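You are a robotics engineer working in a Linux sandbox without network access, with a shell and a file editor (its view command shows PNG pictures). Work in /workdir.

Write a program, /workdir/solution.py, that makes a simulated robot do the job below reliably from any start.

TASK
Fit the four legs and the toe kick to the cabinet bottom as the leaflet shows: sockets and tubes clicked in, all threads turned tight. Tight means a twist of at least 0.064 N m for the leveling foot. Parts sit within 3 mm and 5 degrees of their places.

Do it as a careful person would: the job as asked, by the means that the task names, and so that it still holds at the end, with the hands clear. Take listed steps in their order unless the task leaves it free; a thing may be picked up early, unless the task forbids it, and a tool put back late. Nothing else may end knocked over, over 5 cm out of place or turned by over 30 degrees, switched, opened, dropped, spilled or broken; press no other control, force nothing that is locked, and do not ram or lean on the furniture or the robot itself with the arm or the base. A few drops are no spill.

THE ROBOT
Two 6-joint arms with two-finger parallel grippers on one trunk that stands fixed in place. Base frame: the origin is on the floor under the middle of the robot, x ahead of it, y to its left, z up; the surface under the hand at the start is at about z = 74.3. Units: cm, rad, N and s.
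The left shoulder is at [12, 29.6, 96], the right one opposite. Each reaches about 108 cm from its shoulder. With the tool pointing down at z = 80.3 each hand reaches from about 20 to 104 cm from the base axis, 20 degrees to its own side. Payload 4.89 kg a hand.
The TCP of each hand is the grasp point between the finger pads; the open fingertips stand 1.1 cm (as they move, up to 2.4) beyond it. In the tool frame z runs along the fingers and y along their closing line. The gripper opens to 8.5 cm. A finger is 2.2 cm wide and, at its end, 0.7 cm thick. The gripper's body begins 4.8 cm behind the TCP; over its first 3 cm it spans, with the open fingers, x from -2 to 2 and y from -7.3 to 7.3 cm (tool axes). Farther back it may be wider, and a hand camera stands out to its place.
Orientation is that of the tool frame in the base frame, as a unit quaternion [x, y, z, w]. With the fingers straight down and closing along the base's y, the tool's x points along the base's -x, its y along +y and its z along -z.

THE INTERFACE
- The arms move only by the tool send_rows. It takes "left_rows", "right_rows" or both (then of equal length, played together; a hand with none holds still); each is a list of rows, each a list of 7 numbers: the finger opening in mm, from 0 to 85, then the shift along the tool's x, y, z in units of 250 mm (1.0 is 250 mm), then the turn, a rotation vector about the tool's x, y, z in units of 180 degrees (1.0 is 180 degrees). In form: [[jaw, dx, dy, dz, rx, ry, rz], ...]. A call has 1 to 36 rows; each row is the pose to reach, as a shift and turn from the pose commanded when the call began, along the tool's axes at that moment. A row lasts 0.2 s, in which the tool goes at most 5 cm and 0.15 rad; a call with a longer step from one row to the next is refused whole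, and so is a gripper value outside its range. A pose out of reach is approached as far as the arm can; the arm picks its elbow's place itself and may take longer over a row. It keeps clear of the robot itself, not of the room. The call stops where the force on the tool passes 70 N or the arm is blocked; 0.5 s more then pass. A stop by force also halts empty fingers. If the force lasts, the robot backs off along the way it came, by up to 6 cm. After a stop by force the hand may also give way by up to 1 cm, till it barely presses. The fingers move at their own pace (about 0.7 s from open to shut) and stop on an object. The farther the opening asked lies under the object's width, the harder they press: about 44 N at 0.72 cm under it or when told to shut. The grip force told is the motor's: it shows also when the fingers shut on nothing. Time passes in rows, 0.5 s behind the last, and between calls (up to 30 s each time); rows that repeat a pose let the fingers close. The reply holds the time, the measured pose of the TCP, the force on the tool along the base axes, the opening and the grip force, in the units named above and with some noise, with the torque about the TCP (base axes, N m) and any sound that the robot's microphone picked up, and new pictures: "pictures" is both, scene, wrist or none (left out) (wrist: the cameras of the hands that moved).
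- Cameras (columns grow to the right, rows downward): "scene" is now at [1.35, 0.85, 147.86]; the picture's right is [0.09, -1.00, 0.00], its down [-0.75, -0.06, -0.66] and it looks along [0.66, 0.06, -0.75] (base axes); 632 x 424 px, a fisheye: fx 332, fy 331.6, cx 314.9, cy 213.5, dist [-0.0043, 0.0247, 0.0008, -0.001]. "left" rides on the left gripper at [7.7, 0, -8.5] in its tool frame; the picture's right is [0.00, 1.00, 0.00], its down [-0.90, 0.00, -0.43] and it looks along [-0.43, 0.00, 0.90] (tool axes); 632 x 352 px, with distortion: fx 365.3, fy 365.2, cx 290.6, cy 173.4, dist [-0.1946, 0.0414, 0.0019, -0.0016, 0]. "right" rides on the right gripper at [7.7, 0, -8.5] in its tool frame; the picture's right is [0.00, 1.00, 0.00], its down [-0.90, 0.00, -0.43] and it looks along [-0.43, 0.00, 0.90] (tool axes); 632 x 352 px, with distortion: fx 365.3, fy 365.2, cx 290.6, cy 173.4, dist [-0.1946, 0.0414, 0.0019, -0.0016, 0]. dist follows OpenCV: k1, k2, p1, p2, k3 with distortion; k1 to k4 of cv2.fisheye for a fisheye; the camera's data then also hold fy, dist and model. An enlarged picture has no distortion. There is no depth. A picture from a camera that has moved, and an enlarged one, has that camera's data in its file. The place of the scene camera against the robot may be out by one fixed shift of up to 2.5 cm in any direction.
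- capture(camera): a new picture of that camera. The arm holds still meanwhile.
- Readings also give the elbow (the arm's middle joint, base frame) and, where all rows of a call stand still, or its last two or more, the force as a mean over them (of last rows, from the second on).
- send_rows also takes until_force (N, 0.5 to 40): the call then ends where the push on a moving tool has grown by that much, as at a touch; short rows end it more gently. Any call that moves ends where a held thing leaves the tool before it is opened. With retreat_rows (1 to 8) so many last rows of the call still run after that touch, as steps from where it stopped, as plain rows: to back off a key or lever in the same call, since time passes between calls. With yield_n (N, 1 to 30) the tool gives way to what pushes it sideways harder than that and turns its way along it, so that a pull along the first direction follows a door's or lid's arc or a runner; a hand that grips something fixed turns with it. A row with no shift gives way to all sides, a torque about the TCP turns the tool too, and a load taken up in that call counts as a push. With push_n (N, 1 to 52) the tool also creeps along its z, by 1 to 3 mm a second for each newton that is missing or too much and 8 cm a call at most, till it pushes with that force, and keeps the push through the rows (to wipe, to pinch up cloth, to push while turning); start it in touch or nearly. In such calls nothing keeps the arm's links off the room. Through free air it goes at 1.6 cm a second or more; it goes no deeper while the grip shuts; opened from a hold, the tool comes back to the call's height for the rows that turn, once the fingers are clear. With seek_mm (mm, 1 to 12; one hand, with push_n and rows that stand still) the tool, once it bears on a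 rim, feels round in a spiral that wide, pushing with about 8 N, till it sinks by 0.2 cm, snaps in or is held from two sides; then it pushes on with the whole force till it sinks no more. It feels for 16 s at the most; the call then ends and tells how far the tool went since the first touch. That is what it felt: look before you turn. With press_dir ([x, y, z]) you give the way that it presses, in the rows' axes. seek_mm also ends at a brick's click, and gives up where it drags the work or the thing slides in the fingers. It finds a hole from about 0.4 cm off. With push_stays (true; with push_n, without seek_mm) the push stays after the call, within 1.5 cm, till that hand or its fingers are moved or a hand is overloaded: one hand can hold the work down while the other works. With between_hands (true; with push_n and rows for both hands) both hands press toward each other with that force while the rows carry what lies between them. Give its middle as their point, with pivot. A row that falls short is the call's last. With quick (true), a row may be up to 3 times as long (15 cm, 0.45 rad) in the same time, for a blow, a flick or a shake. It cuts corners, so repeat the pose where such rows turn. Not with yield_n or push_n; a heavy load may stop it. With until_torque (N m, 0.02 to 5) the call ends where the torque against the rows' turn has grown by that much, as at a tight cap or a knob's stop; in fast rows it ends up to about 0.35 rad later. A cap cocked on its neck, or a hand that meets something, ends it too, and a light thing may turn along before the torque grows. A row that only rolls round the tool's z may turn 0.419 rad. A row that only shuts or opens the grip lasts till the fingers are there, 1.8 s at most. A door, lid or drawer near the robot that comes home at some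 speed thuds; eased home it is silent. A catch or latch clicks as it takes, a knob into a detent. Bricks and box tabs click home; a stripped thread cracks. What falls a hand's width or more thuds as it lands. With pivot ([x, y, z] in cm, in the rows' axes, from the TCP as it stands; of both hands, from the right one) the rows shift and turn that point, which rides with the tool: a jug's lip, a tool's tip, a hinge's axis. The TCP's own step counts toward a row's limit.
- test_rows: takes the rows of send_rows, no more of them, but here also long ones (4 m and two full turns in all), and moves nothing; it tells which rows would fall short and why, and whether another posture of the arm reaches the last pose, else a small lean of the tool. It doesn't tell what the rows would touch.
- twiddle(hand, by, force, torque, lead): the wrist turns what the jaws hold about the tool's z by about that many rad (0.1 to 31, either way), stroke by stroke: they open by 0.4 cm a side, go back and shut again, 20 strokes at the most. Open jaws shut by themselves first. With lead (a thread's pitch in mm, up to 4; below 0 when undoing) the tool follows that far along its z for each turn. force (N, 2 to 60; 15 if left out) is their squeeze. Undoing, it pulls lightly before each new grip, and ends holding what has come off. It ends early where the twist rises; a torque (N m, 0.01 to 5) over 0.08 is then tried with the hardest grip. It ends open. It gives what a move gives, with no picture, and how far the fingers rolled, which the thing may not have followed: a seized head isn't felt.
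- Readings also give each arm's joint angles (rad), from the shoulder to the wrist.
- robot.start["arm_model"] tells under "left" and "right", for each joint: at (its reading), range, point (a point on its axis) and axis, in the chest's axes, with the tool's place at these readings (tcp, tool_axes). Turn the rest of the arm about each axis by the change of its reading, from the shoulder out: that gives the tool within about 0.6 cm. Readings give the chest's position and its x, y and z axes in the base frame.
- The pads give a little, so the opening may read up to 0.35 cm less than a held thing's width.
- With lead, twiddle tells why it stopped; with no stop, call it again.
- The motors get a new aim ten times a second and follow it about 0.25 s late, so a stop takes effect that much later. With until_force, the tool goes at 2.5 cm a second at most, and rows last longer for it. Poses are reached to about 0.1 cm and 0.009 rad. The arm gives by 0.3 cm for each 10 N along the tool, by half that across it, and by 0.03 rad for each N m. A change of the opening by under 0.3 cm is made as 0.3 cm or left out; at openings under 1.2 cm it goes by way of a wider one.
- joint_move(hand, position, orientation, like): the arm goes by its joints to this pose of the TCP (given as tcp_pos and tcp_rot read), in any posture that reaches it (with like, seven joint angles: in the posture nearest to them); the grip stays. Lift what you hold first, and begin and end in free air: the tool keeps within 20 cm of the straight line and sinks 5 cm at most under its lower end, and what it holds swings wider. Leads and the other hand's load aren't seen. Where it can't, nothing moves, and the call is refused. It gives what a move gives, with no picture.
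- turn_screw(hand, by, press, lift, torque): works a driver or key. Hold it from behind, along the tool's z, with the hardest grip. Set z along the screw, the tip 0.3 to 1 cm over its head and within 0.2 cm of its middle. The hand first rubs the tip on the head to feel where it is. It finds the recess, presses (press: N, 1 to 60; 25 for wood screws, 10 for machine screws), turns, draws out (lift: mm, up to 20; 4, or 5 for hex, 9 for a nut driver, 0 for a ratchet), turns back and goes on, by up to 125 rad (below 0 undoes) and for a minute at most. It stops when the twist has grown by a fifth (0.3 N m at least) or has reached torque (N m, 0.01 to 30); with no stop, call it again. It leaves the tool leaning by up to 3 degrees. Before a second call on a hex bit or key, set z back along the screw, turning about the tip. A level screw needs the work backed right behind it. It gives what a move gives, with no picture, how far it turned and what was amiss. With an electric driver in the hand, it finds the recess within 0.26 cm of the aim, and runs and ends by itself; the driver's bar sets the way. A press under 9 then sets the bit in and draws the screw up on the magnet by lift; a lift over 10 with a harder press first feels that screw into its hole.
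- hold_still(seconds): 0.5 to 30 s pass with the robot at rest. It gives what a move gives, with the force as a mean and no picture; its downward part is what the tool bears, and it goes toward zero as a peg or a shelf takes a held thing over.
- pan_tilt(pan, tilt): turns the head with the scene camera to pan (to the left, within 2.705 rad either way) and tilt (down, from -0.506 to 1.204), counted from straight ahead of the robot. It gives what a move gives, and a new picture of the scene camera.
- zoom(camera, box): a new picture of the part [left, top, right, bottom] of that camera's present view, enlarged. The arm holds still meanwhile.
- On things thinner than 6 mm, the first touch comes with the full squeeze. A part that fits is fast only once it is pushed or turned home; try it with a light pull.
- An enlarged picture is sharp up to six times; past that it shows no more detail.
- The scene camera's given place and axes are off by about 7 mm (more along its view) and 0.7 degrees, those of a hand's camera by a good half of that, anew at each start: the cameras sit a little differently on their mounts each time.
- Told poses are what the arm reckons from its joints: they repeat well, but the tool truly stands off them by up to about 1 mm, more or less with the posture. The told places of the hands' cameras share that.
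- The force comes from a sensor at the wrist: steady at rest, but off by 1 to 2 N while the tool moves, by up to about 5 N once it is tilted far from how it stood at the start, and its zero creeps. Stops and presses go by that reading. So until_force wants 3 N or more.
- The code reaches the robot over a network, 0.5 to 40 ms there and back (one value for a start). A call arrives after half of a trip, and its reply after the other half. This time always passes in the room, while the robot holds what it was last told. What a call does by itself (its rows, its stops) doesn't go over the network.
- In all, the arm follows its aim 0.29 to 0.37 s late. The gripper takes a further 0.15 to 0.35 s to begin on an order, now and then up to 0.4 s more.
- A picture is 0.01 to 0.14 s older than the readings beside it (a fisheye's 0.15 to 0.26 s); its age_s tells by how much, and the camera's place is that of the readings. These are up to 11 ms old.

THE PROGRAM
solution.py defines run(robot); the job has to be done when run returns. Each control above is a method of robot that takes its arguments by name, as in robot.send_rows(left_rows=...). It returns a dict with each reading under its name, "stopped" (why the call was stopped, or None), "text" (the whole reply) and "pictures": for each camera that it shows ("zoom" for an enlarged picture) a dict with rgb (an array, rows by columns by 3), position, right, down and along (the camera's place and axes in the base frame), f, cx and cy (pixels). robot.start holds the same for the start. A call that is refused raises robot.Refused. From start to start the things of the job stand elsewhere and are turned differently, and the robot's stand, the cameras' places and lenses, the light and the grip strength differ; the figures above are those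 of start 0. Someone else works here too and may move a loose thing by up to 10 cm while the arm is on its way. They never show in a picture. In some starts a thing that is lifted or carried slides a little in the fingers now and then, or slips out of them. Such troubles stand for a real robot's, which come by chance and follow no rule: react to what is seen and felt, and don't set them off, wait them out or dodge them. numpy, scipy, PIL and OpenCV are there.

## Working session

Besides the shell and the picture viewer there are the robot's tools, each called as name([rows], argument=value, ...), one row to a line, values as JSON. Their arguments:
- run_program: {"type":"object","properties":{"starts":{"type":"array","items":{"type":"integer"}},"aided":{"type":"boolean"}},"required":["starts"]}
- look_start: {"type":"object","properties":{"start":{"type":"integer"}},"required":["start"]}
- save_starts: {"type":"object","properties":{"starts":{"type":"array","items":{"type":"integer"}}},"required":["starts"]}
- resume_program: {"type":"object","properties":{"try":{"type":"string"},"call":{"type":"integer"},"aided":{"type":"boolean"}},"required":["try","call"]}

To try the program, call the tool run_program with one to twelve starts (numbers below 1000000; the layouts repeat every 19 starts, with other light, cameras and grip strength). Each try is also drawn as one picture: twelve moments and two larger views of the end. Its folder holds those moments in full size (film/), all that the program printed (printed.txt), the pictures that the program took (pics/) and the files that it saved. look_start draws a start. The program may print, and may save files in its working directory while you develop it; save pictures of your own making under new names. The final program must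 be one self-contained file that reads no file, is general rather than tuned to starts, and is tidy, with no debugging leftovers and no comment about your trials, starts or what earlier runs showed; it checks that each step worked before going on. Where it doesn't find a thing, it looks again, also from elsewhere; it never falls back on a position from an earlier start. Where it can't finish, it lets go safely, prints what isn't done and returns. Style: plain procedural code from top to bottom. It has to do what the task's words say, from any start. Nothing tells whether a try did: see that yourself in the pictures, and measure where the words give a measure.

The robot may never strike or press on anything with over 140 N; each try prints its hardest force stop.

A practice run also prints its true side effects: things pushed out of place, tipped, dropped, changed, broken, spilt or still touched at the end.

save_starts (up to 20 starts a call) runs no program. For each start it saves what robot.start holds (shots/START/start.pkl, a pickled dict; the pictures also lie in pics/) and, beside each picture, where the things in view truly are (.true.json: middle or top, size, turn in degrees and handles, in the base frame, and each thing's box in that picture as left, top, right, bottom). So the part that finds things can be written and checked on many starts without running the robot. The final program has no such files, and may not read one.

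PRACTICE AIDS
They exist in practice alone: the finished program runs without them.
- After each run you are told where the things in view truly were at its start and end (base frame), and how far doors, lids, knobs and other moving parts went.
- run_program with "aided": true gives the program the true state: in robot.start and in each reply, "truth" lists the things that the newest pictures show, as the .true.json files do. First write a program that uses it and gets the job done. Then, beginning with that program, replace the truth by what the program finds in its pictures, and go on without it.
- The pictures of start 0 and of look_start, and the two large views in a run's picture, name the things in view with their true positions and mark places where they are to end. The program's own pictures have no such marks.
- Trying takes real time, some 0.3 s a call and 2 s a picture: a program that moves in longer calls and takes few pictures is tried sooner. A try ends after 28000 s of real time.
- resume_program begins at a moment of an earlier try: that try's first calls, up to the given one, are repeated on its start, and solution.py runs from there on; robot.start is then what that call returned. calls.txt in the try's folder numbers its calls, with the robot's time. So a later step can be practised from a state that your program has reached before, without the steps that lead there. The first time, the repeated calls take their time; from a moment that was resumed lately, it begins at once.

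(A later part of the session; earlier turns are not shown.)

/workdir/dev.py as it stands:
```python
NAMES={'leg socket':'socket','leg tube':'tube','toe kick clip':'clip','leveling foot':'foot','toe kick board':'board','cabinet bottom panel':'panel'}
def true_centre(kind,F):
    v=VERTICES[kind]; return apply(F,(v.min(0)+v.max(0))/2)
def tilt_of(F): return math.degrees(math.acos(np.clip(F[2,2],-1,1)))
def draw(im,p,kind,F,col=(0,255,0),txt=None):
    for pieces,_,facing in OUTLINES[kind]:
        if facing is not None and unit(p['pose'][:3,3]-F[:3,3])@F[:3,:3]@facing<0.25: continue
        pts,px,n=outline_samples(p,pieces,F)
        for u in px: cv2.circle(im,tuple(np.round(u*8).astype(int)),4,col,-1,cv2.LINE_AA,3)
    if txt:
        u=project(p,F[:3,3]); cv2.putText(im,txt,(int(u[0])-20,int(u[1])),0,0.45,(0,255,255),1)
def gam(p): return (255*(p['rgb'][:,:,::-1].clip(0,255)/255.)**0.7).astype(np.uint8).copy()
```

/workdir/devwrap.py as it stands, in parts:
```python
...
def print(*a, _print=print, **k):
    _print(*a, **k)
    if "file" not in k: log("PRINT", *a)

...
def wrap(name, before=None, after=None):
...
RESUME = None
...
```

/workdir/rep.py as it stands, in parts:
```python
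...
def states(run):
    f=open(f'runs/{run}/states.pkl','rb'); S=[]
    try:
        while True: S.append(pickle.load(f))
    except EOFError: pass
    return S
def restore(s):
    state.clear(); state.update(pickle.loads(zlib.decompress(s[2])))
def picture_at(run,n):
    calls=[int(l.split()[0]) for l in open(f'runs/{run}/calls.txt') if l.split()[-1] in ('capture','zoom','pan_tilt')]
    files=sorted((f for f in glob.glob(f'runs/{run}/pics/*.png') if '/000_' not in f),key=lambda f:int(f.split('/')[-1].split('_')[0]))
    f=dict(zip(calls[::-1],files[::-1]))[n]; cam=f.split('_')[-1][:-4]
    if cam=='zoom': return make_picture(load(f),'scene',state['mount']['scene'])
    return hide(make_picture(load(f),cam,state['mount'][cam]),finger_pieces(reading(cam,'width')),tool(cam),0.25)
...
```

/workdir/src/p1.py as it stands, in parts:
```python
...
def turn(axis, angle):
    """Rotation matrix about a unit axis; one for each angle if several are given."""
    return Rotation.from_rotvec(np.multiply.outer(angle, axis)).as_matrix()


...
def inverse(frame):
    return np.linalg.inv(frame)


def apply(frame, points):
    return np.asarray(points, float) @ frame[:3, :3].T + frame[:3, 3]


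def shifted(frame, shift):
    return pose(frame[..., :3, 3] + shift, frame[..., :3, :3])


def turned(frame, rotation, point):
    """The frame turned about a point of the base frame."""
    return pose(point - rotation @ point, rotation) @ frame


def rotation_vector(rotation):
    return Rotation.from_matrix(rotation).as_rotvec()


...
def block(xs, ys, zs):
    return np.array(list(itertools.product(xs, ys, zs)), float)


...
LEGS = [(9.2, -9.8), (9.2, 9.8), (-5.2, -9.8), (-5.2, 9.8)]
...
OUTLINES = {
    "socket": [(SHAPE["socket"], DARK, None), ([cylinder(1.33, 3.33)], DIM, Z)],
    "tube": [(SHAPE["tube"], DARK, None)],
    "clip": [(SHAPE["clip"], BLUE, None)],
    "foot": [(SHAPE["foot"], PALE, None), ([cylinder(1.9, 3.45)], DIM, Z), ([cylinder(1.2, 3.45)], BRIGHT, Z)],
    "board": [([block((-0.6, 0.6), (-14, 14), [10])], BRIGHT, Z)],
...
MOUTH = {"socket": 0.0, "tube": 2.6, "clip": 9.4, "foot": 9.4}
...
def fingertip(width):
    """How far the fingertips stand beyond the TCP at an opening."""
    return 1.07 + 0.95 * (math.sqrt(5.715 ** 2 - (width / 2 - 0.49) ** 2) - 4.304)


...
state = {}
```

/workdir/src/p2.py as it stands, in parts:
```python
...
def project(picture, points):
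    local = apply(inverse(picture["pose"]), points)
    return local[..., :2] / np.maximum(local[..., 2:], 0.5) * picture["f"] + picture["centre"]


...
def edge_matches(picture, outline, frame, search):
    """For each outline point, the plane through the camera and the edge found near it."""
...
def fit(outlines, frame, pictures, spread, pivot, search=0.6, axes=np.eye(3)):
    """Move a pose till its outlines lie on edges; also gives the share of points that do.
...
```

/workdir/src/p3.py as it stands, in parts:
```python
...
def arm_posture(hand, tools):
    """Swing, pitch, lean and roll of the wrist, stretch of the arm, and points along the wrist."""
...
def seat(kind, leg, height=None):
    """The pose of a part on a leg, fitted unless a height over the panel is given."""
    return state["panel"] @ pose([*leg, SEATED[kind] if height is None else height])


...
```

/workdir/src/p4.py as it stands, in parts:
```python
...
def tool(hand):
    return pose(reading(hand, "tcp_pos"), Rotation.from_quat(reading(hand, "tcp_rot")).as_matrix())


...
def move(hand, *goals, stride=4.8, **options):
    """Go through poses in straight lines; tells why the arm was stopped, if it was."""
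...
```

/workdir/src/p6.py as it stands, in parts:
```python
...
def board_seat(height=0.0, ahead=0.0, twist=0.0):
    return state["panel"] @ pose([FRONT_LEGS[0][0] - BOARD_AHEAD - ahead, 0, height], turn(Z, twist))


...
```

```bash
cd /workdir && cat rep.py; cat t17.py; cat lib.py; sed -n 1,200p src/p2.py
```

```text
exec(open('lib.py').read())
import zlib,re
def states(run):
    f=open(f'runs/{run}/states.pkl','rb'); S=[]
    try:
        while True: S.append(pickle.load(f))
    except EOFError: pass
    return S
def restore(s):
    state.clear(); state.update(pickle.loads(zlib.decompress(s[2])))
def picture_at(run,n):
    calls=[int(l.split()[0]) for l in open(f'runs/{run}/calls.txt') if l.split()[-1] in ('capture','zoom','pan_tilt')]
    files=sorted((f for f in glob.glob(f'runs/{run}/pics/*.png') if '/000_' not in f),key=lambda f:int(f.split('/')[-1].split('_')[0]))
    f=dict(zip(calls[::-1],files[::-1]))[n]; cam=f.split('_')[-1][:-4]
    if cam=='zoom': return make_picture(load(f),'scene',state['mount']['scene'])
    return hide(make_picture(load(f),cam,state['mount'][cam]),finger_pieces(reading(cam,'width')),tool(cam),0.25)
def nearest_truth(kind,F):
    c=true_centre(kind,F) if kind!='panel' else apply(F,[0,0,-0.9])
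    T=[t for t in state.get('truth',[]) if NAMES.get(t['name'])==kind]
    if not T: return c*np.nan,None
    t=min(T,key=lambda t:length(c-t['centre'])); return c-t['centre'],t
exec(open('rep.py').read())
for run,calls in (('015_start1',(364,370)),('015_start9',(341,))):
    for s in states(run):
        if s[1]=='held' and s[0] in calls:
            restore(s); state['room']=state['panel']; p=picture_at(run,s[0]); F=tool('right')@state['held']['pose']
            for dy in (0,0.8):
                t0=time.time(); r=seen_board(p,F@pose([0,dy,0])); d=inverse(F)@r; print(run,s[0],d[:3,3],rotation_vector(d[:3,:3]),'%.2f'%board_gap(r,F),nearest_truth('board',r)[0],'%.1fs'%(time.time()-t0))
    for n in {'015_start1':(376,383),'015_start9':(345,350)}[run]:
        p=picture_at(run,n); measure_panel(hide(p,SHAPE['board'],board_seat(),0.5),(0,0)); r=seen_board(p,board_seat()); d=inverse(board_seat())@r; print('  seated',n,d[:3,3],rotation_vector(d[:3,:3]),'%.2f'%board_gap(r,board_seat()))
import json,time,sys,pickle,glob,os
for f in sorted(glob.glob('src/p*.py')): exec(compile(open(f).read(),f,'exec'))
exec(open('dev.py').read())
np.set_printoptions(precision=2,suppress=True,linewidth=170)
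def undist(p):
    im=p['rgb']
    if p.get('dist') is not None and len(p['dist'])==5:
        K=np.array([[p['f'],0,p['cx']],[0,p['fy'],p['cy']],[0,0,1]]); K2=K.copy(); K2[1,1]=p['f']
        im=cv2.undistort(im,K,np.array(p['dist']),None,K2)
    return dict(p,rgb=im)
def load(f):
    p=json.load(open(f[:-4]+'.json')); p['rgb']=cv2.imread(f)[:,:,::-1].copy(); return undist(p)
CAMT=pose([7.7,0,-8.5],np.array([[0,1,0],[-0.902,0,-0.432],[-0.432,0,0.902]]).T)


# ---------------------------------------------------------------- pictures

def camera_pose(view):
    return pose(view["position"], np.array([view["right"], view["down"], view["along"]]).T)


def make_picture(view, camera, mount=np.eye(4)):
    """An undistorted picture with its corrected camera pose; mount corrects the told one."""
    rgb = cv2.GaussianBlur(view["rgb"].astype(np.float32), (0, 0), 0.7)
    light, told = cv2.GaussianBlur(view["rgb"].astype(np.float32) ** 2, (0, 0), 0.7), camera_pose(view)
    return {"camera": camera, "rgb": rgb, "told": told, "pose": told @ mount, "f": view["f"],
            "centre": np.array([view["cx"], view["cy"]]), "light": light, "glow": 2 * cv2.GaussianBlur(light, (0, 0), 5) + 1200,
            "hidden": np.zeros(rgb.shape[:2], bool)}


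def project(picture, points):
    local = apply(inverse(picture["pose"]), points)
    return local[..., :2] / np.maximum(local[..., 2:], 0.5) * picture["f"] + picture["centre"]


def depth_of(picture, points):
    return (points - picture["pose"][:3, 3]) @ picture["pose"][:3, 2]


def on_level(picture, pixels, level):
    """Where the rays through pixels meet a horizontal plane."""
    flat = (np.asarray(pixels, float) - picture["centre"]) / picture["f"]
    rays = flat @ picture["pose"][:3, :2].T + picture["pose"][:3, 2]
    eye = picture["pose"][:3, 3]
    return eye + rays * ((level - eye[2]) / np.minimum(rays[..., 2:], -1e-3))


def sample(image, pixels, outside=0):
    pixels = np.atleast_2d(pixels).astype(np.float32)
    grid = pixels.reshape(len(pixels), -1, 2)
    values = cv2.remap(np.asarray(image, np.float32), grid, None, cv2.INTER_LINEAR, borderValue=(outside,) * 3)
    return values.reshape(pixels.shape[:-1] + image.shape[2:])


def drawn(outlines, shape):
    mask = np.zeros(shape, np.uint8)
    for pixels in outlines:
        cv2.fillConvexPoly(mask, cv2.convexHull(np.round(pixels * 8).astype(np.int32)), 1, shift=3)
    return mask


def silhouette(picture, pieces, frame):
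    return drawn([project(picture, apply(frame, piece)) for piece in pieces], picture["hidden"].shape)


def round_kernel(radius):
    size = 2 * int(max(round(radius), 1)) + 1
    return cv2.getStructuringElement(cv2.MORPH_ELLIPSE, (size, size))


def hide(picture, pieces, frame, margin=0.15):
    """The same picture with a known thing in the foreground masked."""
    scale = picture["f"] / max(depth_of(picture, frame[:3, 3]), 8)
    mask = cv2.dilate(silhouette(picture, pieces, frame), round_kernel(margin * scale))
    return dict(picture, hidden=picture["hidden"] | (mask > 0))


def colour_masks(picture):
    """Grey, blue and light wooden areas, told apart from the prevailing wood colour."""
    if "masks" not in picture:
        red, green, blue = np.moveaxis(np.log(cv2.GaussianBlur(picture["rgb"], (0, 0), 1.0) + 6), 2, 0)
        free = ~picture["hidden"]
        cold, verdant = blue - red, green - (red + blue) / 2
        cold, verdant = cold - np.percentile(cold[free], 35), verdant - np.median(verdant[free])
        wood = (cold < 0.14) & free
        light = np.exp(green - np.percentile(green[wood], 30))
        picture["masks"] = {"grey": (cold > 0.15) & (cold < 0.65) & (verdant < 0.1),
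                            "blue": (cold > 0.6) & (verdant < 0.15), "light": light}
    return picture["masks"]


# ---------------------------------------------------------------- fitting outlines

def outline_samples(picture, pieces, frame):
    """Points on the visible outline of convex pieces, their pixels and outward directions."""
    points, steps = [], []
    for piece in pieces:
        corners = apply(frame, piece)
        order = cv2.convexHull(project(picture, corners).astype(np.float32), returnPoints=False).ravel()
        ring = corners[np.append(order, order[0])]
        run = np.append(0, np.cumsum(length(np.diff(ring, axis=0))))
        spacing = max(0.2, run[-1] / 160)
        marks = np.arange(spacing / 2, run[-1], spacing)
        edge = np.searchsorted(run, marks) - 1
        step = unit(ring[edge + 1] - ring[edge])
        points.append(ring[edge] + step * (marks - run[edge])[:, None])
        steps.append(step)
    points, steps = np.vstack(points), np.vstack(steps)
    pixels = project(picture, points)
    outward = unit(project(picture, points + 0.05 * steps) - pixels)[:, ::-1] * [1, -1]
    own = silhouette(picture, pieces, frame)
    keep = (depth_of(picture, points) > 4) & (sample(own, pixels + 2 * outward) < 0.5)
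    for side in (-4, 0, 4):
        keep &= sample(picture["hidden"], pixels + side * outward, outside=1) < 0.01
    return points[keep], pixels[keep], outward[keep]


def edge_matches(picture, outline, frame, search):
    """For each outline point, the plane through the camera and the edge found near it."""
    pieces, colour, facing = outline
    eye = picture["pose"][:3, 3]
    if facing is not None and unit(eye - apply(frame, pieces[0].mean(0))) @ frame[:3, :3] @ facing < 0.25:
        return None
    points, pixels, outward = outline_samples(picture, pieces, frame)
    if len(points) < 3:
        return None
    scale = picture["f"] / depth_of(picture, points)
    reach = np.maximum(search * scale, 3)[:, None]
    offsets = np.arange(-int(reach.max()) - 2, int(reach.max()) + 3)
    probes = pixels[:, None] + offsets[:, None] * outward[:, None]
    profile, glow = sample(picture["light"], probes, outside=np.nan), sample(picture["glow"], probes[:, 1:-1], outside=1)
    profile[sample(picture["hidden"], probes) > 0] = np.nan
    fall = np.nan_to_num((profile[:, :-2] - profile[:, 2:]) / glow @ colour).clip(0)
    offsets = offsets[1:-1]
    best = (fall * np.exp(-0.7 * (offsets / reach) ** 2) * (abs(offsets) <= reach)).argmax(1).clip(1, len(offsets) - 2)
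    before, peak, after = (fall[np.arange(len(points)), best + k] for k in (-1, 0, 1))
    offset = offsets[best] + (0.5 * (after - before) / np.maximum(2 * peak - before - after, 1e-3)).clip(-1, 1)
    tangent = ((pixels + offset[:, None] * outward - picture["centre"]) * outward).sum(1) / picture["f"]
    normals = unit(np.c_[outward, -tangent]) @ picture["pose"][:3, :3].T
    gaps = ((eye - points) * normals).sum(1)
    trust = ((peak - 0.02) / 0.06).clip(0, 1) * (peak / np.percentile(peak + 1e-3, 60)).clip(0, 1)
    return np.c_[points, normals, gaps, trust, (peak > 0.04) & (abs(offset) < np.maximum(0.07 * scale, 1))]


def fit(outlines, frame, pictures, spread, pivot, search=0.6, axes=np.eye(3)):
    """Move a pose till its outlines lie on edges; also gives the share of points that do.

    spread holds how far the pose may be off: three shifts and three turns about the axes.
    """
    stiffness = np.diag(1 / np.square(spread))
    moved = np.zeros(6)
    while True:
        matches = [edge_matches(picture, outline, frame, search) for picture in pictures for outline in outlines]
        matches = [match for match in matches if match is not None]
        if sum(map(len, matches)) < 15:
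            return frame, 0.0
        points, normals, gaps, trust, hits = np.split(np.vstack(matches), [3, 6, 7, 8], axis=1)
        if search < 0.1:
            return frame, float(hits.mean())
        gaps, trust, step = gaps.ravel(), trust.ravel(), np.zeros(6)
        slopes = np.hstack([normals @ axes, np.cross(points - pivot, normals) @ axes])
        for softness in (0.5, 0.3, 0.2):
            weights = trust / (1 + ((gaps - slopes @ step) / (softness * search)) ** 2) / 0.06 ** 2
            step = np.linalg.solve(slopes.T * weights @ slopes + stiffness, slopes.T @ (weights * gaps) - stiffness @ moved)
        frame = shifted(turned(frame, Rotation.from_rotvec(axes @ step[3:]).as_matrix(), pivot), axes @ step[:3])
        pivot, moved, search = pivot + axes @ step[:3], moved + step, search * 0.72


def fit_part(kind, frame, picture, rise=0.02, lean=0.005, search=0.6):
    """Refine a part's pose; rise and lean tell how far it may leave its level."""
    return fit(OUTLINES[kind], frame, [picture], [1, 1, rise, lean, lean, 0.5], middle_of(kind, frame), search)


# ---------------------------------------------------------------- finding things

def guesses(picture, kind, evidence, point, level, stray):
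    """For each way a thing can lie, the poses near a point whose shape covers the evidence best.

    The evidence is 1 where a pixel has the thing's colour, -1 where not and 0 where it is hidden.
    """
    size = length(VERTICES[kind] - MIDDLE[kind]).max()
    scale = picture["f"] / depth_of(picture, point)
    inner, step = 26, size * scale / 18
    outer = inner + int(stray * scale / step) + 1
    pixel = project(picture, point)
    grid = np.stack(np.meshgrid(*[np.arange(-outer, outer + 1)] * 2), -1)
    patch = sample(evidence, pixel + grid * step)
    found = []
    for up, count, period, rarity in RESTS[kind]:
        scored = []
        for heading in np.arange(count) * period / count:
            frame = resting(kind, turn(Z, heading) @ levelling(up), point, level)
            middle = middle_of(kind, frame)
            shape = drawn([(project(picture, apply(frame, piece)) - project(picture, middle)) / step + inner
                           for piece in SHAPE[kind]], (2 * inner + 1,) * 2).astype(np.float32)
            rim = cv2.dilate(shape, round_kernel(2)) - shape
            scores = cv2.matchTemplate(patch, 0.6 * shape / shape.sum() - 0.4 * rim / rim.sum(), cv2.TM_CCORR)
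            _, score, _, corner = cv2.minMaxLoc(scores)
            place = on_level(picture, pixel + (np.array(corner) + inner - outer) * step, middle[2])
            scored.append((score, rarity, kind, shifted(frame, place - middle)))
        scored.sort(key=lambda guess: -guess[0])
        found += [(score - rarity - 0.06 * rank, *rest) for rank, (score, *rest) in enumerate(scored[:3])]
    return found


def filled(mask, largest):
    """The mask with its holes closed, up to an area."""
    mask = mask.astype(np.uint8)
    for contour in cv2.findContours(mask, cv2.RETR_LIST, cv2.CHAIN_APPROX_SIMPLE)[0]:
        if cv2.contourArea(contour) < largest:
            cv2.drawContours(mask, [contour], 0, 1, -1)
    return mask > 0
```

```bash
cd /workdir && sed -n 244,258p runs/021_start26/calls.txt; sed -n 186,204p runs/021_start26/dev.txt | cut -c1-400; cat build.py; cat > t25.py <<'E'
exec(open('rep.py').read())
S=states('021_start1'); print([(s[0],s[1]) for s in S][-12:])
s=[s for s in S if s[0]<=439][-1]; restore(s)
for n in (439,453):
    p=picture_at('021_start1',n); cv2.imwrite(f'tmp/b{n}.png',(255*(p['rgb'][:,:,::-1].clip(0,255)/255.)**0.7).astype(np.uint8))
a=np.hstack([cv2.imread(f'tmp/b{n}.png') for n in (439,453)]); cv2.imwrite('tmp/a.png',a)
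E
python3 t25.py
```

```text
244 526.5 s send_rows
245 528.5 s send_rows
246 530.8 s send_rows
247 533.9 s send_rows
248 535.0 s send_rows
249 606.9 s twiddle
250 633.8 s twiddle
251 634.9 s send_rows
252 636.6 s send_rows
253 638.2 s send_rows
254 639.5 s send_rows
255 640.5 s send_rows
256 642.2 s send_rows
257 645.3 s send_rows
258 646.4 s send_rows
[240 t519] held foot share 0.80 moved [ 0.04  0.07 -0.04] [-0.   0.   0.3] [ 88.08 -13.6   93.71] err[-0.02  0.1  -0.09] tilt6/6 yaw0.5/-29.0
[240 t519] panel share 0.91 moved [-0.01  0.02 -0.  ] -0.0014 [81.53  1.03 75.2 ] err[ 0.03  0.03 -0.  ] tilt0/0 yaw0.0/-90.0
[244 t526]     send_rows r {'until_force': 7} [90.68 -8.84 88.46] F [0.1, -3.5, 3.9] T [0.02, 0.08, 0.02] w 5.04 []
[244 t526] entered: off goal [-0.02  0.    1.33]
[245 t528]     send_rows r {'push_n': 4, 'press_dir': ''} [90.64 -8.83 88.39] F [5.1, -1.3, 2.4] T [0.07, 0.14, 0.03] w 5.04 []
[245 t528] let go at [ 9.21 -9.86  8.71]
[249 t607]     twiddle r {'hand': 'right', 'by': 25, 'torque': 0.11, 'lead': 4} [90.87 -9.06 87.36] F [0.3, -0.8, -0.8] T [0.12, 0.04, 0.01] w 7.36 ['fingers rolled: 18.5', 'strokes: 7']
[250 t634]     twiddle r {'hand': 'right', 'by': 25, 'torque': 0.11, 'lead': 4} [90.48 -9.17 87.32] F [0.2, -0.6, -0.7] T [0.09, 0.02, 0.02] w 7.36 ['fingers rolled: 2.251', 'strokes: 3', 'stopped: the twist at the wrist rose to the torque asked for']
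[253 t638]     send_rows r {'until_force': 4} [90.42 -8.93 90.77] F [0.4, -0.5, -0.6] T [0.09, 0.05, 0.02] w 2.6 []
[254 t640]     send_rows r {'until_force': 4} [90.42 -8.95 90.41] F [0.1, -0.7, -0.4] T [0.11, 0.0, 0.02] w 2.6 []
[255 t640] felt height 11.95
[259 t658]     twiddle r {'hand': 'right', 'by': -2, 'torque': 0.2, 'lead': -4} [90.2  -8.91 88.27] F [0.1, -0.5, -0.5] T [0.08, 0.01, 0.02] w 7.41 ['fingers rolled: -2.007', 'strokes: 2']
[260 t676]     twiddle r {'hand': 'right', 'by': 25, 'torque': 0.11, 'lead': 4} [90.23 -9.17 88.21] F [0.4, -0.5, -0.4] T [0.09, 0.05, 0.0] w 7.43 ['fingers rolled: 1.902', 'strokes: 3', 'stopped: the twist at the wrist rose to the torque asked for']
[263 t681]     send_rows r {'until_force': 4} [90.23 -9.08 91.71] F [0.2, -0.6, -0.5] T [0.09, 0.01, 0.02] w 2.65 []
[264 t683]     send_rows r {'until_force': 4} [90.26 -9.01 90.24] F [0.2, -0.4, -0.2] T [0.05, 0.01, 0.02] w 2.65 []
[265 t684] felt height 11.77
[268 t700]     twiddle r {'hand': 'right', 'by': -2, 'torque': 0.2, 'lead': -4} [89.61 -8.76 88.1 ] F [0.2, -0.1, -0.6] T [0.03, 0.04, 0.02] w 7.43 ['fingers rolled: -2.007', 'strokes: 2']
[269 t718]     twiddle r {'hand': 'right', 'by': 25, 'torque': 0.11, 'lead': 4} [89.75 -9.34 88.13] F [0.3, -0.5, -0.9] T [0.1, 0.01, 0.01] w 7.43 ['fingers rolled: 1.815', 'strokes: 3', 'stopped: the twist at the wrist rose to the torque asked for']
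[272 t722]     send_rows r {'until_force': 4} [90.09 -9.05 91.58] F [0.2, -0.5, -0.4] T [0.06, 0.03, 0.01] w 2.55 []
import sys,glob,pickle,base64
src=''.join(open(f).read() for f in sorted(glob.glob('src/p*.py')))
if sys.argv[1]!='final':
    src+=open('devwrap.py').read()
if sys.argv[1]=='resume':
    f=open(glob.glob('runs/'+sys.argv[2]+'/states.pkl')[0],'rb'); S=[]
    try:
        while True: S.append(pickle.load(f))
    except EOFError: pass
    s=[s for s in S if s[0]<=int(sys.argv[3]) and s[1]==(sys.argv[4] if len(sys.argv)>4 else 'install')][-1]
    print('resume at call',s[0],s[1])
    src=src.replace('RESUME = None','RESUME = %r'%base64.b64encode(s[2]).decode())
if len(sys.argv)>5 or sys.argv[1]=='extra': src+=open(sys.argv[-1]).read()
open('solution.py','w').write(src)
compile(src,'solution.py','exec')
[(459, 'note'), (459, 'note'), (459, 'note'), (459, 'install'), (473, 'note'), (473, 'note'), (473, 'note'), (473, 'install'), (487, 'note'), (487, 'note'), (487, 'note'), (487, 'install')]
```

View /workdir/tmp/a.png

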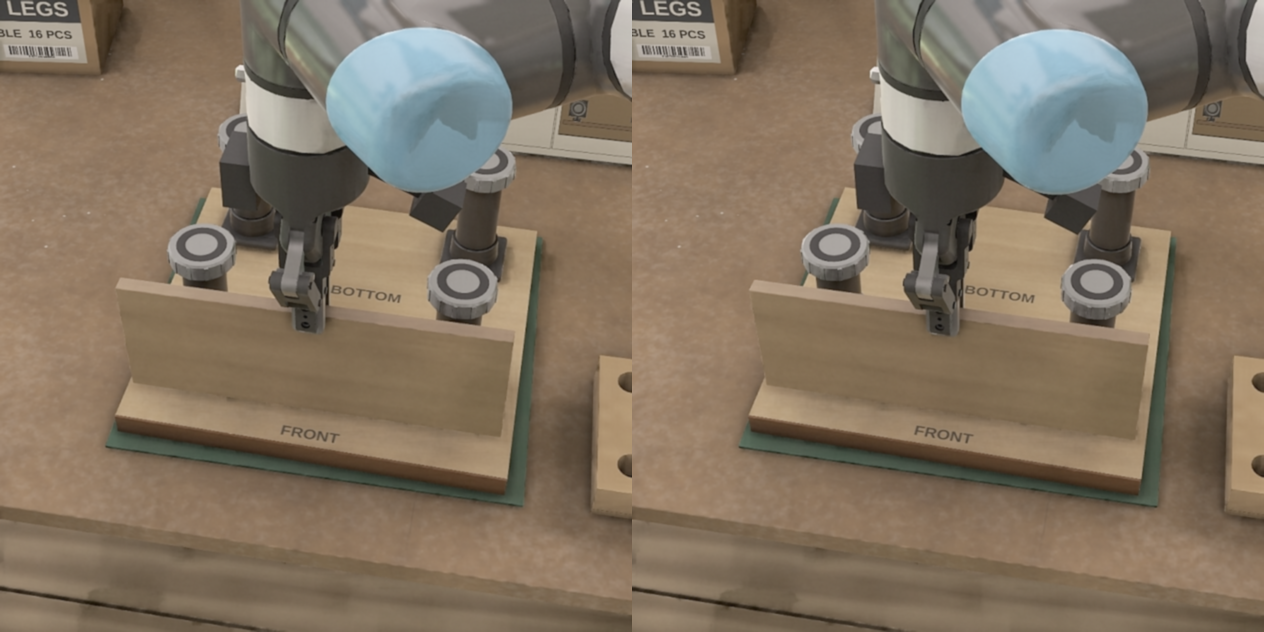

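```bash
cd /workdir && cat > t25.py <<'E'
exec(open('rep.py').read())
S=states('021_start1')
s=[s for s in S if s[0]<=445 and s[1]=='note'][-1]; restore(s); print(s[0])
F=board_seat(5,2)
p=picture_at('021_start1',439)
top = apply(F, 10 * Z)
for sw in (-0.06,0,0.06):
  for drop in (0,1):
    r,sh=fit(OUTLINES["board"], shifted(turned(F, turn(F[:3, 0], sw), top), -drop * Z), [p],[0.01, 0.01, 1, 0.1, 1e-4, 1e-4], top, 0.6, F[:3, :3])
    d=inverse(F)@r; print(sw,drop,sh,d[:3,3],rotation_vector(d[:3,:3]))
im=(255*(p['rgb'][:,:,::-1].clip(0,255)/255.)**0.7).astype(np.uint8).copy()
im=cv2.resize(im,None,fx=3,fy=3,interpolation=cv2.INTER_CUBIC)
for q in apply(F,block((-0.6,0.6),np.linspace(-14,14,29),(0,10))):
    u=(project(p,q)+0.5)*3-0.5; cv2.circle(im,tuple(np.round(u).astype(int)),2,(0,255,0),-1)
cv2.imwrite('tmp/a.png',im[780:1400,300:1650])
m=edge_matches(p,OUTLINES['board'][0],F,0.6); print(np.c_[apply(inverse(F),m[:,:3]),m[:,6:]][::6])
E
python3 t25.py; sed -n 200,424p src/p2.py
```

```text
445
-0.06 0 0.1375 [ 0.   -0.28  0.25] [-0.03 -0.   -0.  ]
-0.06 1 0.225 [-0.   -0.94 -1.48] [-0.09  0.    0.  ]
0 0 0.125 [ 0.   -0.26  0.25] [-0.03 -0.    0.  ]
0 1 0.29375 [-0.   -0.19 -1.23] [-0.02  0.    0.  ]
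0.06 0 0.1375 [-0.    0.74  0.01] [ 0.07  0.   -0.  ]
0.06 1 0.16875 [-0.    1.25 -0.85] [ 0.12  0.   -0.  ]
[[  0.42 -14.    10.     0.47   1.     0.  ]
 [ -0.6  -12.83  10.    -0.05   0.01   0.  ]
 [ -0.6  -10.64  10.    -0.39   1.     0.  ]
 [ -0.6   -8.45  10.    -0.66   0.     0.  ]
 [ -0.6   -6.26  10.     0.45   0.     0.  ]
 [ -0.6   -4.07  10.    -0.55   1.     0.  ]
 [ -0.6   -1.88  10.    -0.13   0.99   0.  ]
 [ -0.6    0.31  10.    -0.05   0.31   1.  ]
 [ -0.6    2.5   10.    -0.05   0.02   0.  ]
 [ -0.6    4.69  10.     0.54   0.     0.  ]
 [ -0.6    6.88  10.     0.27   1.     0.  ]
 [ -0.6    9.07  10.    -0.46   1.     0.  ]
 [ -0.6   11.26  10.    -0.04   0.06   0.  ]
 [ -0.6   13.45  10.    -0.57   0.13   0.  ]
 [  0.6   13.56  10.     0.2    0.03   0.  ]
 [  0.6   11.37  10.    -0.45   0.     0.  ]
 [  0.6    9.18  10.     0.15   1.     0.  ]
 [  0.6    6.99  10.     0.34   1.     0.  ]
 [  0.6    4.8   10.     0.32   0.04   0.  ]
 [  0.6    2.61  10.    -0.17   0.     0.  ]
 [  0.6    0.42  10.     0.34   1.     0.  ]
 [  0.6   -1.77  10.    -0.41   0.62   0.  ]
 [  0.6   -3.96  10.    -0.47   0.     0.  ]
 [  0.6   -6.15  10.    -0.34   0.01   0.  ]
 [  0.6   -8.34  10.    -0.38   0.     0.  ]
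 [  0.6  -10.53  10.     0.04   1.     1.  ]
 [  0.6  -12.72  10.    -0.03   0.     0.  ]]


def share_in_sight(picture, kind, frame):
    shape = silhouette(picture, SHAPE[kind], frame) > 0
    framed = sample(np.ones_like(shape), project(picture, apply(frame, VERTICES[kind]))) > 0
    return framed.mean() * (1 - picture["hidden"][shape].mean()) if shape.any() else 0.0


def cover(picture, kind, frame, evidence):
    """How much of a silhouette has the right colour, and how much of its surroundings has not."""
    shape = silhouette(picture, SHAPE[kind], frame)
    scale = picture["f"] / depth_of(picture, middle_of(kind, frame))
    rim = cv2.dilate(shape, round_kernel(0.6 * scale)) > cv2.dilate(shape, round_kernel(0.15 * scale))
    inside, outside = evidence[shape > 0], evidence[rim]
    return (inside > 0).sum() / max((inside != 0).sum(), 1), (outside < 0).sum() / max((outside != 0).sum(), 1)


def part_evidence(picture, colour):
    scale = picture["f"] / (picture["pose"][2, 3] - state["table"])
    mask = filled(colour_masks(picture)[colour] & ~picture["hidden"], 12 * scale ** 2)
    return np.where(picture["hidden"], 0, 2 * mask - 1).astype(np.float32)


def find_parts(picture):
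    """All loose parts that a picture shows on the table around the panel."""
    ground = on_level(picture, np.stack(np.indices(picture["hidden"].shape)[::-1], -1), state["table"] + 1.7)
    scales = picture["f"] / depth_of(picture, ground)
    region = within_work_area(ground) & ~drawn([project(picture, wall) for wall in state["walls"]], scales.shape).astype(bool)
    found, taken = [], np.zeros(scales.shape, bool)
    for colour in ("blue", "grey"):
        evidence = part_evidence(picture, colour) * ~taken
        untried = (evidence > 0) & region
        for _ in range(20):
            thickness = cv2.distanceTransform(np.pad(untried, 1).astype(np.uint8), cv2.DIST_L2, 3)[1:-1, 1:-1] / scales
            seed = np.unravel_index(thickness.argmax(), thickness.shape)
            if thickness[seed] < 0.75:
                break
            core = length(ground - ground[seed]) < thickness[seed] + 0.5
            light = np.percentile(colour_masks(picture)["light"][core & untried], 85)
            kinds = ["clip"] if colour == "blue" else ["foot"] * int(light > 0.95) + ["socket", "tube"] * int(light < 1.2)
            part = best_part(picture, kinds, evidence, seed[::-1])
            untried &= ~core
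            if part:
                found.append(part)
                taken |= cv2.dilate(silhouette(picture, SHAPE[part["kind"]], part["pose"]), round_kernel(0.1 * scales[seed])) > 0
                untried &= ~taken
                evidence[taken] = 0
    return found


def within_work_area(points):
    offset = points - state["room"][:3, 3]
    return (offset[..., 0] > -22) & (offset[..., 0] < 42) & (abs(offset[..., 1]) < 58)


def levels_near(point):
    """The heights at which a part may lie near a point."""
    x, y, _ = abs(apply(inverse(state["panel"]), point))
    levels = [state["table"]] * int(x > 12 or y > 13) + [state["table"] + PANEL_HEIGHT] * int(x < 15 and y < 16)
    if state["holder"] is not None and abs(apply(inverse(state["holder"]), point)[:2]).max() < 7.5:
        levels += [state["table"] + HOLDER_HEIGHT - 1.5, state["table"] + HOLDER_HEIGHT]
    return levels


def best_part(picture, kinds, evidence, pixel):
    """The part, if any, that explains the coloured area around a pixel."""
    candidates = []
    for level in levels_near(on_level(picture, pixel, state["table"] + 3)):
        point = on_level(picture, pixel, level + 1.7)
        for kind in kinds:
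            candidates += guesses(picture, kind, evidence, point, level, 3.5 if kind == "tube" else 2)

    def rated(kind, rarity, frame, edges):
        inside, clear = cover(picture, kind, frame, evidence)
        markings = share_on_edges(OUTLINES[kind][1:], frame, picture)
        score = (0.6 * edges + 0.4 * clear) * inside + 0.25 * max(markings - 0.5, 0) - rarity
        return {"kind": kind, "pose": frame, "rarity": rarity, "sight": share_in_sight(picture, kind, frame),
                "score": score if clear > 0.55 else 0, "failures": 0}

    candidates = sorted((guess for guess in candidates if guess[0] > 0.2), key=lambda guess: -guess[0])
    parts = [rated(kind, rarity, *fit_part(kind, frame, picture)) for _, rarity, kind, frame in candidates[:16]]
    if not parts:
        return None
    best = max(parts, key=lambda part: part["score"])
    rise = 0.5 if depth_of(picture, best["pose"][:3, 3]) < 35 else 0.1
    propped = rated(best["kind"], best["rarity"] + 0.1, *fit_part(best["kind"], best["pose"], picture, rise, 0.3))
    raised = bottom_of(best["kind"], propped["pose"]) - bottom_of(best["kind"], best["pose"])
    tipped = length(propped["pose"][2, :3] - best["pose"][2, :3])
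    if propped["score"] > best["score"] and raised > -0.3 and (raised > 0.5 or tipped > 0.14):
        best = propped
    return best if best["score"] > (0.62 if best["kind"] == "foot" else 0.5) and best["sight"] > 0.4 else None


def find_walls(picture):
    """Blocks of room behind large whitish faces: the labels of cartons, and the leaflet, which leans back."""
    scale = picture["f"] / depth_of(picture, state["panel"][:3, 3] + 25 * X)
    faces = filled(colour_masks(picture)["grey"], 150 * scale ** 2).astype(np.uint8)
    faces = cv2.morphologyEx(faces, cv2.MORPH_OPEN, np.ones((int(3 * scale), int(11 * scale))))
    eye, walls = picture["pose"][:3, 3], []
    for contour in cv2.findContours(faces, cv2.RETR_EXTERNAL, cv2.CHAIN_APPROX_SIMPLE)[0]:
        corners = cv2.approxPolyDP(cv2.convexHull(contour), 1.2 * scale, True)[:, 0].astype(float)
        steps = np.roll(corners, -1, 0) - corners
        bottom = steps[:, 0].argmin()
        left, right = on_level(picture, [corners[bottom] + steps[bottom], corners[bottom]], state["table"])
        middle, along = (left + right) / 2, unit(right - left)
        behind = np.cross(Z, along)
        light = np.median(colour_masks(picture)["light"][drawn([corners], faces.shape) > 0])
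        placed = within_work_area(middle - 8 * X) and middle[0] > state["room"][0, 3] + 12 and behind[0] > 0.7
        if light < 1.05 or length(right - left) < 10 or not placed:
            continue
        rays = on_level(picture, corners, state["table"]) - eye
        axes = np.array([along, behind, Z])
        face = (eye + rays * ((middle - eye) @ behind / (rays @ behind))[:, None] - middle) @ axes.T
        (first, _, _), (last, _, height) = face.min(0), face.max(0)
        if height < 15:
            walls.append(middle + block((first - 4, last + 4), (-3.5, 18), (0, height + 5)) @ axes)
        else:
            walls += [middle + block((first - 1.5, last + 1.5), (back, 18), (0, top)) @ axes
                      for back, top in ((0, 8), (1.7, 15), (3.2, height + 1))]
    return walls


def flat_guesses(picture, kind, level, centre, radius, cell=0.3):
    """Poses, best first, at which the picture shows the bright top of a panel, holder or board."""
    top = OUTLINES[kind][0][0][0]
    half_x, half_y = np.round(top.max(0)[:2] / cell).astype(int)
    count = int(radius / cell) + max(half_x, half_y)
    grid = np.stack([*np.meshgrid(*[np.arange(-count, count + 1) * cell] * 2), np.zeros((2 * count + 1,) * 2)], -1)
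    near = length(grid) < radius
    brightness = np.where(picture["hidden"], np.nan, np.log(picture["rgb"] + 10) @ np.float32(BRIGHT))
    found = []
    for heading in np.arange(0, PI, 0.05):
        frame = pose([centre[0], centre[1], level], turn(Z, heading))
        plan = sample(brightness, project(picture, apply(frame, grid)), outside=np.nan)
        score = 0
        for axis, half, span in ((1, half_x, half_y), (0, half_y, half_x)):
            rise = np.nan_to_num(np.roll(plan, -1, axis) - np.roll(plan, 1, axis))
            across, along = ((1, 3), (1, 2 * span + 1)) if axis else ((3, 1), (2 * span + 1, 1))
            for side in (-1, 1):
                edge = (-side * rise / (0.08 if kind == "board" else 0.25)).clip(-1, 1)
                edge = cv2.dilate(edge, np.ones(across)) if half > 5 else edge
                score = score + np.roll(cv2.blur(edge, along), -side * half, axis) * span / (2 * half_x + 2 * half_y)
        score = np.where(near, score, 0)
        for _ in range(3):
            peak = np.unravel_index(score.argmax(), score.shape)
            found.append((score[peak], frame @ pose(grid[peak] - top[:, 2].max() * Z)))
            score[length(grid - grid[peak]) < 4] = 0
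    distinct = []
    for _, frame in sorted(found, key=lambda guess: -guess[0]):
        if all(length(frame[:3, 3] - other[:3, 3]) > 4 for other in distinct):
            distinct.append(frame)
    return distinct[:4]


def fit_flat(outlines, frame, picture, search=0.6, rise=0.01):
    return fit(outlines, frame, [picture], [2, 2, rise, 1e-4, 1e-4, 0.1], frame[:3, 3], search)


def share_on_edges(outlines, frame, picture):
    return fit(outlines, frame, [picture], [1] * 6, frame[:3, 3], 0.09)[1]


def find_flat(picture, kind, outlines, level, centre, radius, rise=0.01):
    """The panel, holder or board near a point; None if it is not seen."""
    best, best_share = None, 0.4
    for guess in flat_guesses(picture, kind, level, centre, radius):
        for half_turns in (0, 1):
            frame, _ = fit_flat(outlines, guess @ pose(rotation=turn(Z, half_turns * PI)), picture, 0.9, rise)
            share = min(share_on_edges(some, frame, picture) for some in (outlines[:1], outlines[1:] or outlines))
            if share > best_share:
                best, best_share = frame, share
    return best


def hole_spots(picture, panel):
    """Pixels of the middles of small dark spots."""
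    radius = 0.4 * picture["f"] / depth_of(picture, panel[:3, 3])
    red = picture["rgb"][..., 0]
    shade = red / np.maximum(cv2.GaussianBlur(cv2.morphologyEx(red, cv2.MORPH_CLOSE, round_kernel(2.5 * radius)), (0, 0), 3), 1)
    count, labels, boxes, _ = cv2.connectedComponentsWithStats((shade < 0.72).astype(np.uint8))
    spots = []
    for label in range(1, count):
        _, _, width, height, area = boxes[label]
        if 0.25 < area / (PI * radius ** 2) < 3 and area > 0.55 * width * height:
            rows, columns = np.nonzero(cv2.dilate((labels == label).astype(np.uint8), np.ones((3, 3))))
            if not picture["hidden"][rows, columns].any() and 0 < rows.min() and rows.max() < len(red) - 1:
                spots.append(np.average([columns, rows], 1, ((0.9 - shade[rows, columns]) / 0.35).clip(1e-3, 1)))
    return np.reshape(spots, (-1, 2))


def matched_holes(picture, panel):
    """The panel's holes that a picture shows, and their pixels."""
    spots = hole_spots(picture, panel)
    gaps = on_level(picture, spots, panel[2, 3])[:, None] - apply(panel, HOLES)
    shifts = gaps[length(gaps) < 7]
    if len(shifts) == 0:
        return HOLES[:0], spots[:0]
    shift = max(shifts, key=lambda shift: (1 - length(gaps - shift).min(0) / 1.2).clip(0).sum())
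    spot, hole = np.nonzero(length(gaps - shift) < 0.9)
    return HOLES[hole], spots[spot]


def calibrate(pictures, panel, panel_spread, mount_spread):
    """A camera's true mount and the panel's pose, from the holes in several pictures."""
    matches = [(picture, *matched_holes(picture, panel)) for picture in pictures]
    matches = [match for match in matches if len(match[1]) > 8]
    if len(matches) < 0.6 * len(pictures):
        raise Failed("too few of the panel's holes are in sight")

    def unpack(values):
        mount = pose(values[:3], Rotation.from_rotvec(values[3:6]).as_matrix())
        return mount, shifted(panel, values[6:9]) @ pose(rotation=turn(Z, values[9]))

    def misses(values):
        mount, frame = unpack(values)
        return np.concatenate([(project(dict(picture, pose=picture["told"] @ mount), apply(frame, holes)) - spots).ravel()
                               for picture, holes, spots in matches])

    spread = np.concatenate([mount_spread, panel_spread])
    values = np.zeros(10)
    for loss in ("linear", "soft_l1"):
        values = least_squares(lambda values: np.append(misses(values) / 0.4, values / spread), values, loss=loss).x
    if np.median(abs(misses(values))) > 0.6:
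        raise Failed("the panel's holes don't agree between the pictures")
    return unpack(values)
```

View /workdir/tmp/a.png

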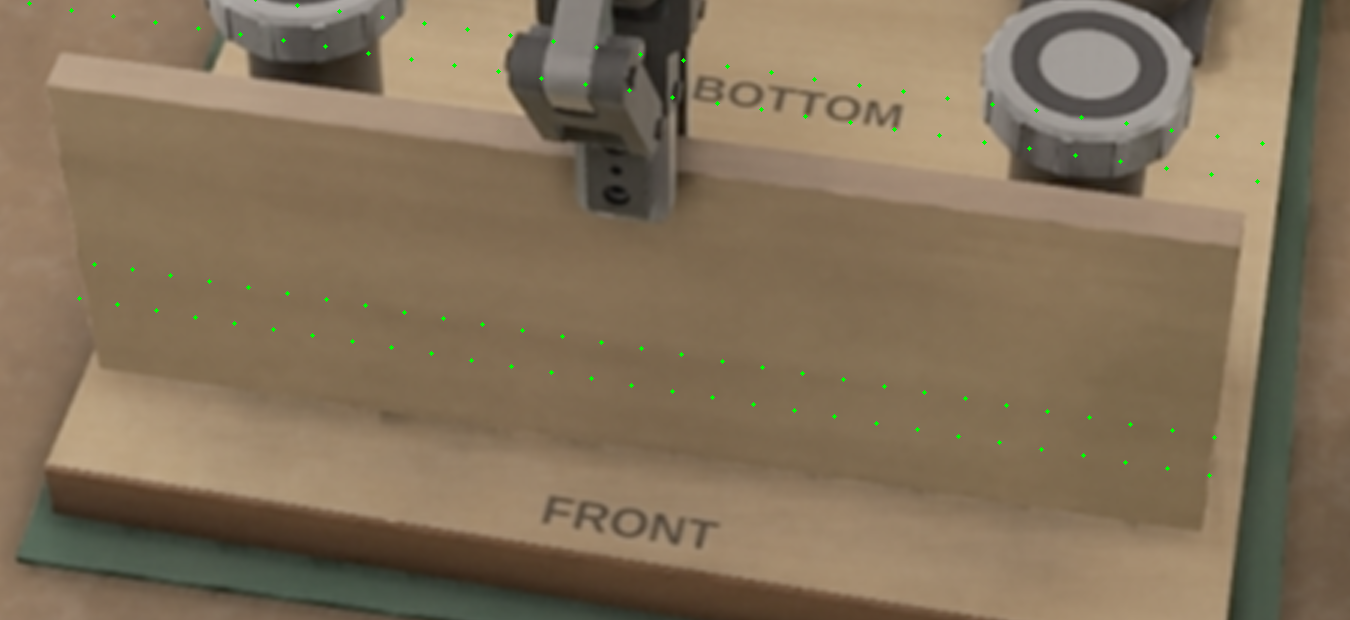

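```bash
cd /workdir && sed -n 432,442p runs/021_start1/calls.txt; ls runs/021_start1/pics | sort -n | tail -60 | tr '\n' ' '; cat runs/021_start1/pics/$(ls runs/021_start1/pics | grep zoom.json | sort -n | tail -1); cat > t26.py <<'E'
exec(open('rep.py').read())
S=states('021_start1')
for s in S[-20:]:
    restore(s); print(s[0],s[1],tool('right')[:3,3],state['held'] and state['held']['pose'][:3].ravel())
E
python3 t26.py
```

```text
432 1324.5 s send_rows
433 1325.6 s send_rows
434 1328.0 s send_rows
435 1329.6 s send_rows
436 1331.0 s send_rows
437 1335.7 s send_rows
438 1338.3 s send_rows
439 1338.3 s zoom
440 1342.3 s send_rows
441 1347.0 s send_rows
442 1347.8 s send_rows
457_right.json 457_right.png 463_right.json 463_right.png 481_right.json 481_right.png 483_right.json 483_right.png 485_right.json 485_right.png 493_zoom.json 493_zoom.png 498_zoom.json 498_zoom.png 499_zoom.json 499_zoom.png 500_zoom.json 500_zoom.png 502_left.json 502_left.png 504_left.json 504_left.png 508_zoom.json 508_zoom.png 512_zoom.json 512_zoom.png 513_zoom.json 513_zoom.png 514_zoom.json 514_zoom.png 516_left.json 516_left.png 518_left.json 518_left.png 522_zoom.json 522_zoom.png 526_zoom.json 526_zoom.png 527_zoom.json 527_zoom.png 528_zoom.json 528_zoom.png 530_left.json 530_left.png 533_left.json 533_left.png 537_zoom.json 537_zoom.png 541_zoom.json 541_zoom.png 542_zoom.json 542_zoom.png 543_zoom.json 543_zoom.png 545_left.json 545_left.png 547_left.json 547_left.png 551_zoom.json 551_zoom.png {"position": [1.78, 1.73, 148.61], "right": [0.1644, -0.9864, 0.0], "down": [-0.694, -0.1157, -0.7107], "along": [0.701, 0.1169, -0.7035], "f": 1214.2, "cx": 326.4, "cy": 297.1, "age_s": 0.202}402 install [66.23  1.2  92.38] None
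405 note [ 55.96 -27.47  84.09] None
411 held [62.15 18.22 95.91] [-1.    0.   -0.   -0.01  0.    1.    0.    0.    0.    0.   -1.    3.98]
425 install [66.77 20.85 92.42] None
445 note [ 41.8  -41.97 117.96] [-0.   -1.    0.   -0.02 -1.    0.    0.    0.   -0.   -0.   -1.    8.79]
445 note [ 41.8  -41.97 117.96] [-0.   -1.    0.   -0.02 -1.    0.    0.    0.   -0.   -0.   -1.    8.79]
445 note [ 41.8  -41.97 117.96] [-0.   -1.    0.   -0.02 -1.    0.    0.    0.   -0.   -0.   -1.    8.79]
445 install [ 41.8  -41.97 117.96] [-0.   -1.    0.   -0.02 -1.    0.    0.    0.   -0.   -0.   -1.    8.79]
459 note [ 42.03 -42.02 117.92] [-0.   -1.    0.   -0.02 -1.    0.    0.    0.   -0.   -0.   -1.    8.79]
459 note [ 42.03 -42.02 117.92] [-0.   -1.    0.   -0.02 -1.    0.    0.    0.   -0.   -0.   -1.    8.79]
459 note [ 42.03 -42.02 117.92] [-0.   -1.    0.   -0.02 -1.    0.    0.    0.   -0.   -0.   -1.    8.79]
459 install [ 42.03 -42.02 117.92] [-0.   -1.    0.   -0.02 -1.    0.    0.    0.   -0.   -0.   -1.    8.79]
473 note [ 41.99 -41.95 117.97] [-0.   -1.    0.   -0.02 -1.    0.    0.    0.   -0.   -0.   -1.    8.79]
473 note [ 41.99 -41.95 117.97] [-0.   -1.    0.   -0.02 -1.    0.    0.    0.   -0.   -0.   -1.    8.79]
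473 note [ 41.99 -41.95 117.97] [-0.   -1.    0.   -0.02 -1.    0.    0.    0.   -0.   -0.   -1.    8.79]
473 install [ 41.99 -41.95 117.97] [-0.   -1.    0.   -0.02 -1.    0.    0.    0.   -0.   -0.   -1.    8.79]
487 note [ 41.96 -41.98 118.03] [-0.   -1.    0.   -0.02 -1.    0.    0.    0.   -0.   -0.   -1.    8.79]
487 note [ 41.96 -41.98 118.03] [-0.   -1.    0.   -0.02 -1.    0.    0.    0.   -0.   -0.   -1.    8.79]
487 note [ 41.96 -41.98 118.03] [-0.   -1.    0.   -0.02 -1.    0.    0.    0.   -0.   -0.   -1.    8.79]
487 install [ 41.96 -41.98 118.03] [-0.   -1.    0.   -0.02 -1.    0.    0.    0.   -0.   -0.   -1.    8.79]
```

```bash
cd /workdir && cat > x3.py <<'E'

def run(robot):
    state.update(pickle.loads(zlib.decompress(base64.b64decode(RESUME))), reading=robot.start, robot=robot)
    state["held"] = None
    hand, leg = "right", LEGS[0]
    state["opening"][hand] = 2.6
    print(robot.start["text"])
    start = tool(hand)
    print(arm_posture(hand, start)[:2], start[:3, 2])
    way = seat("foot", leg, MOUTH["foot"] - 0.3)[:3, 3] - apply(start, fingertip(2.6) * Z)
    print(way, arm_posture(hand, shifted(start, way * (X + Y)))[:2])
    def show(r, name, **k): print(name, r["stopped"], r["text"])
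    wrap("command", after=show)
    move(hand, shifted(start, way * (X + Y)), shifted(start, way), stride=0.2, until_force=4)
E
python3 build.py resume 021_start26 252 held x3.py
```

```text
resume at call 240 held
```

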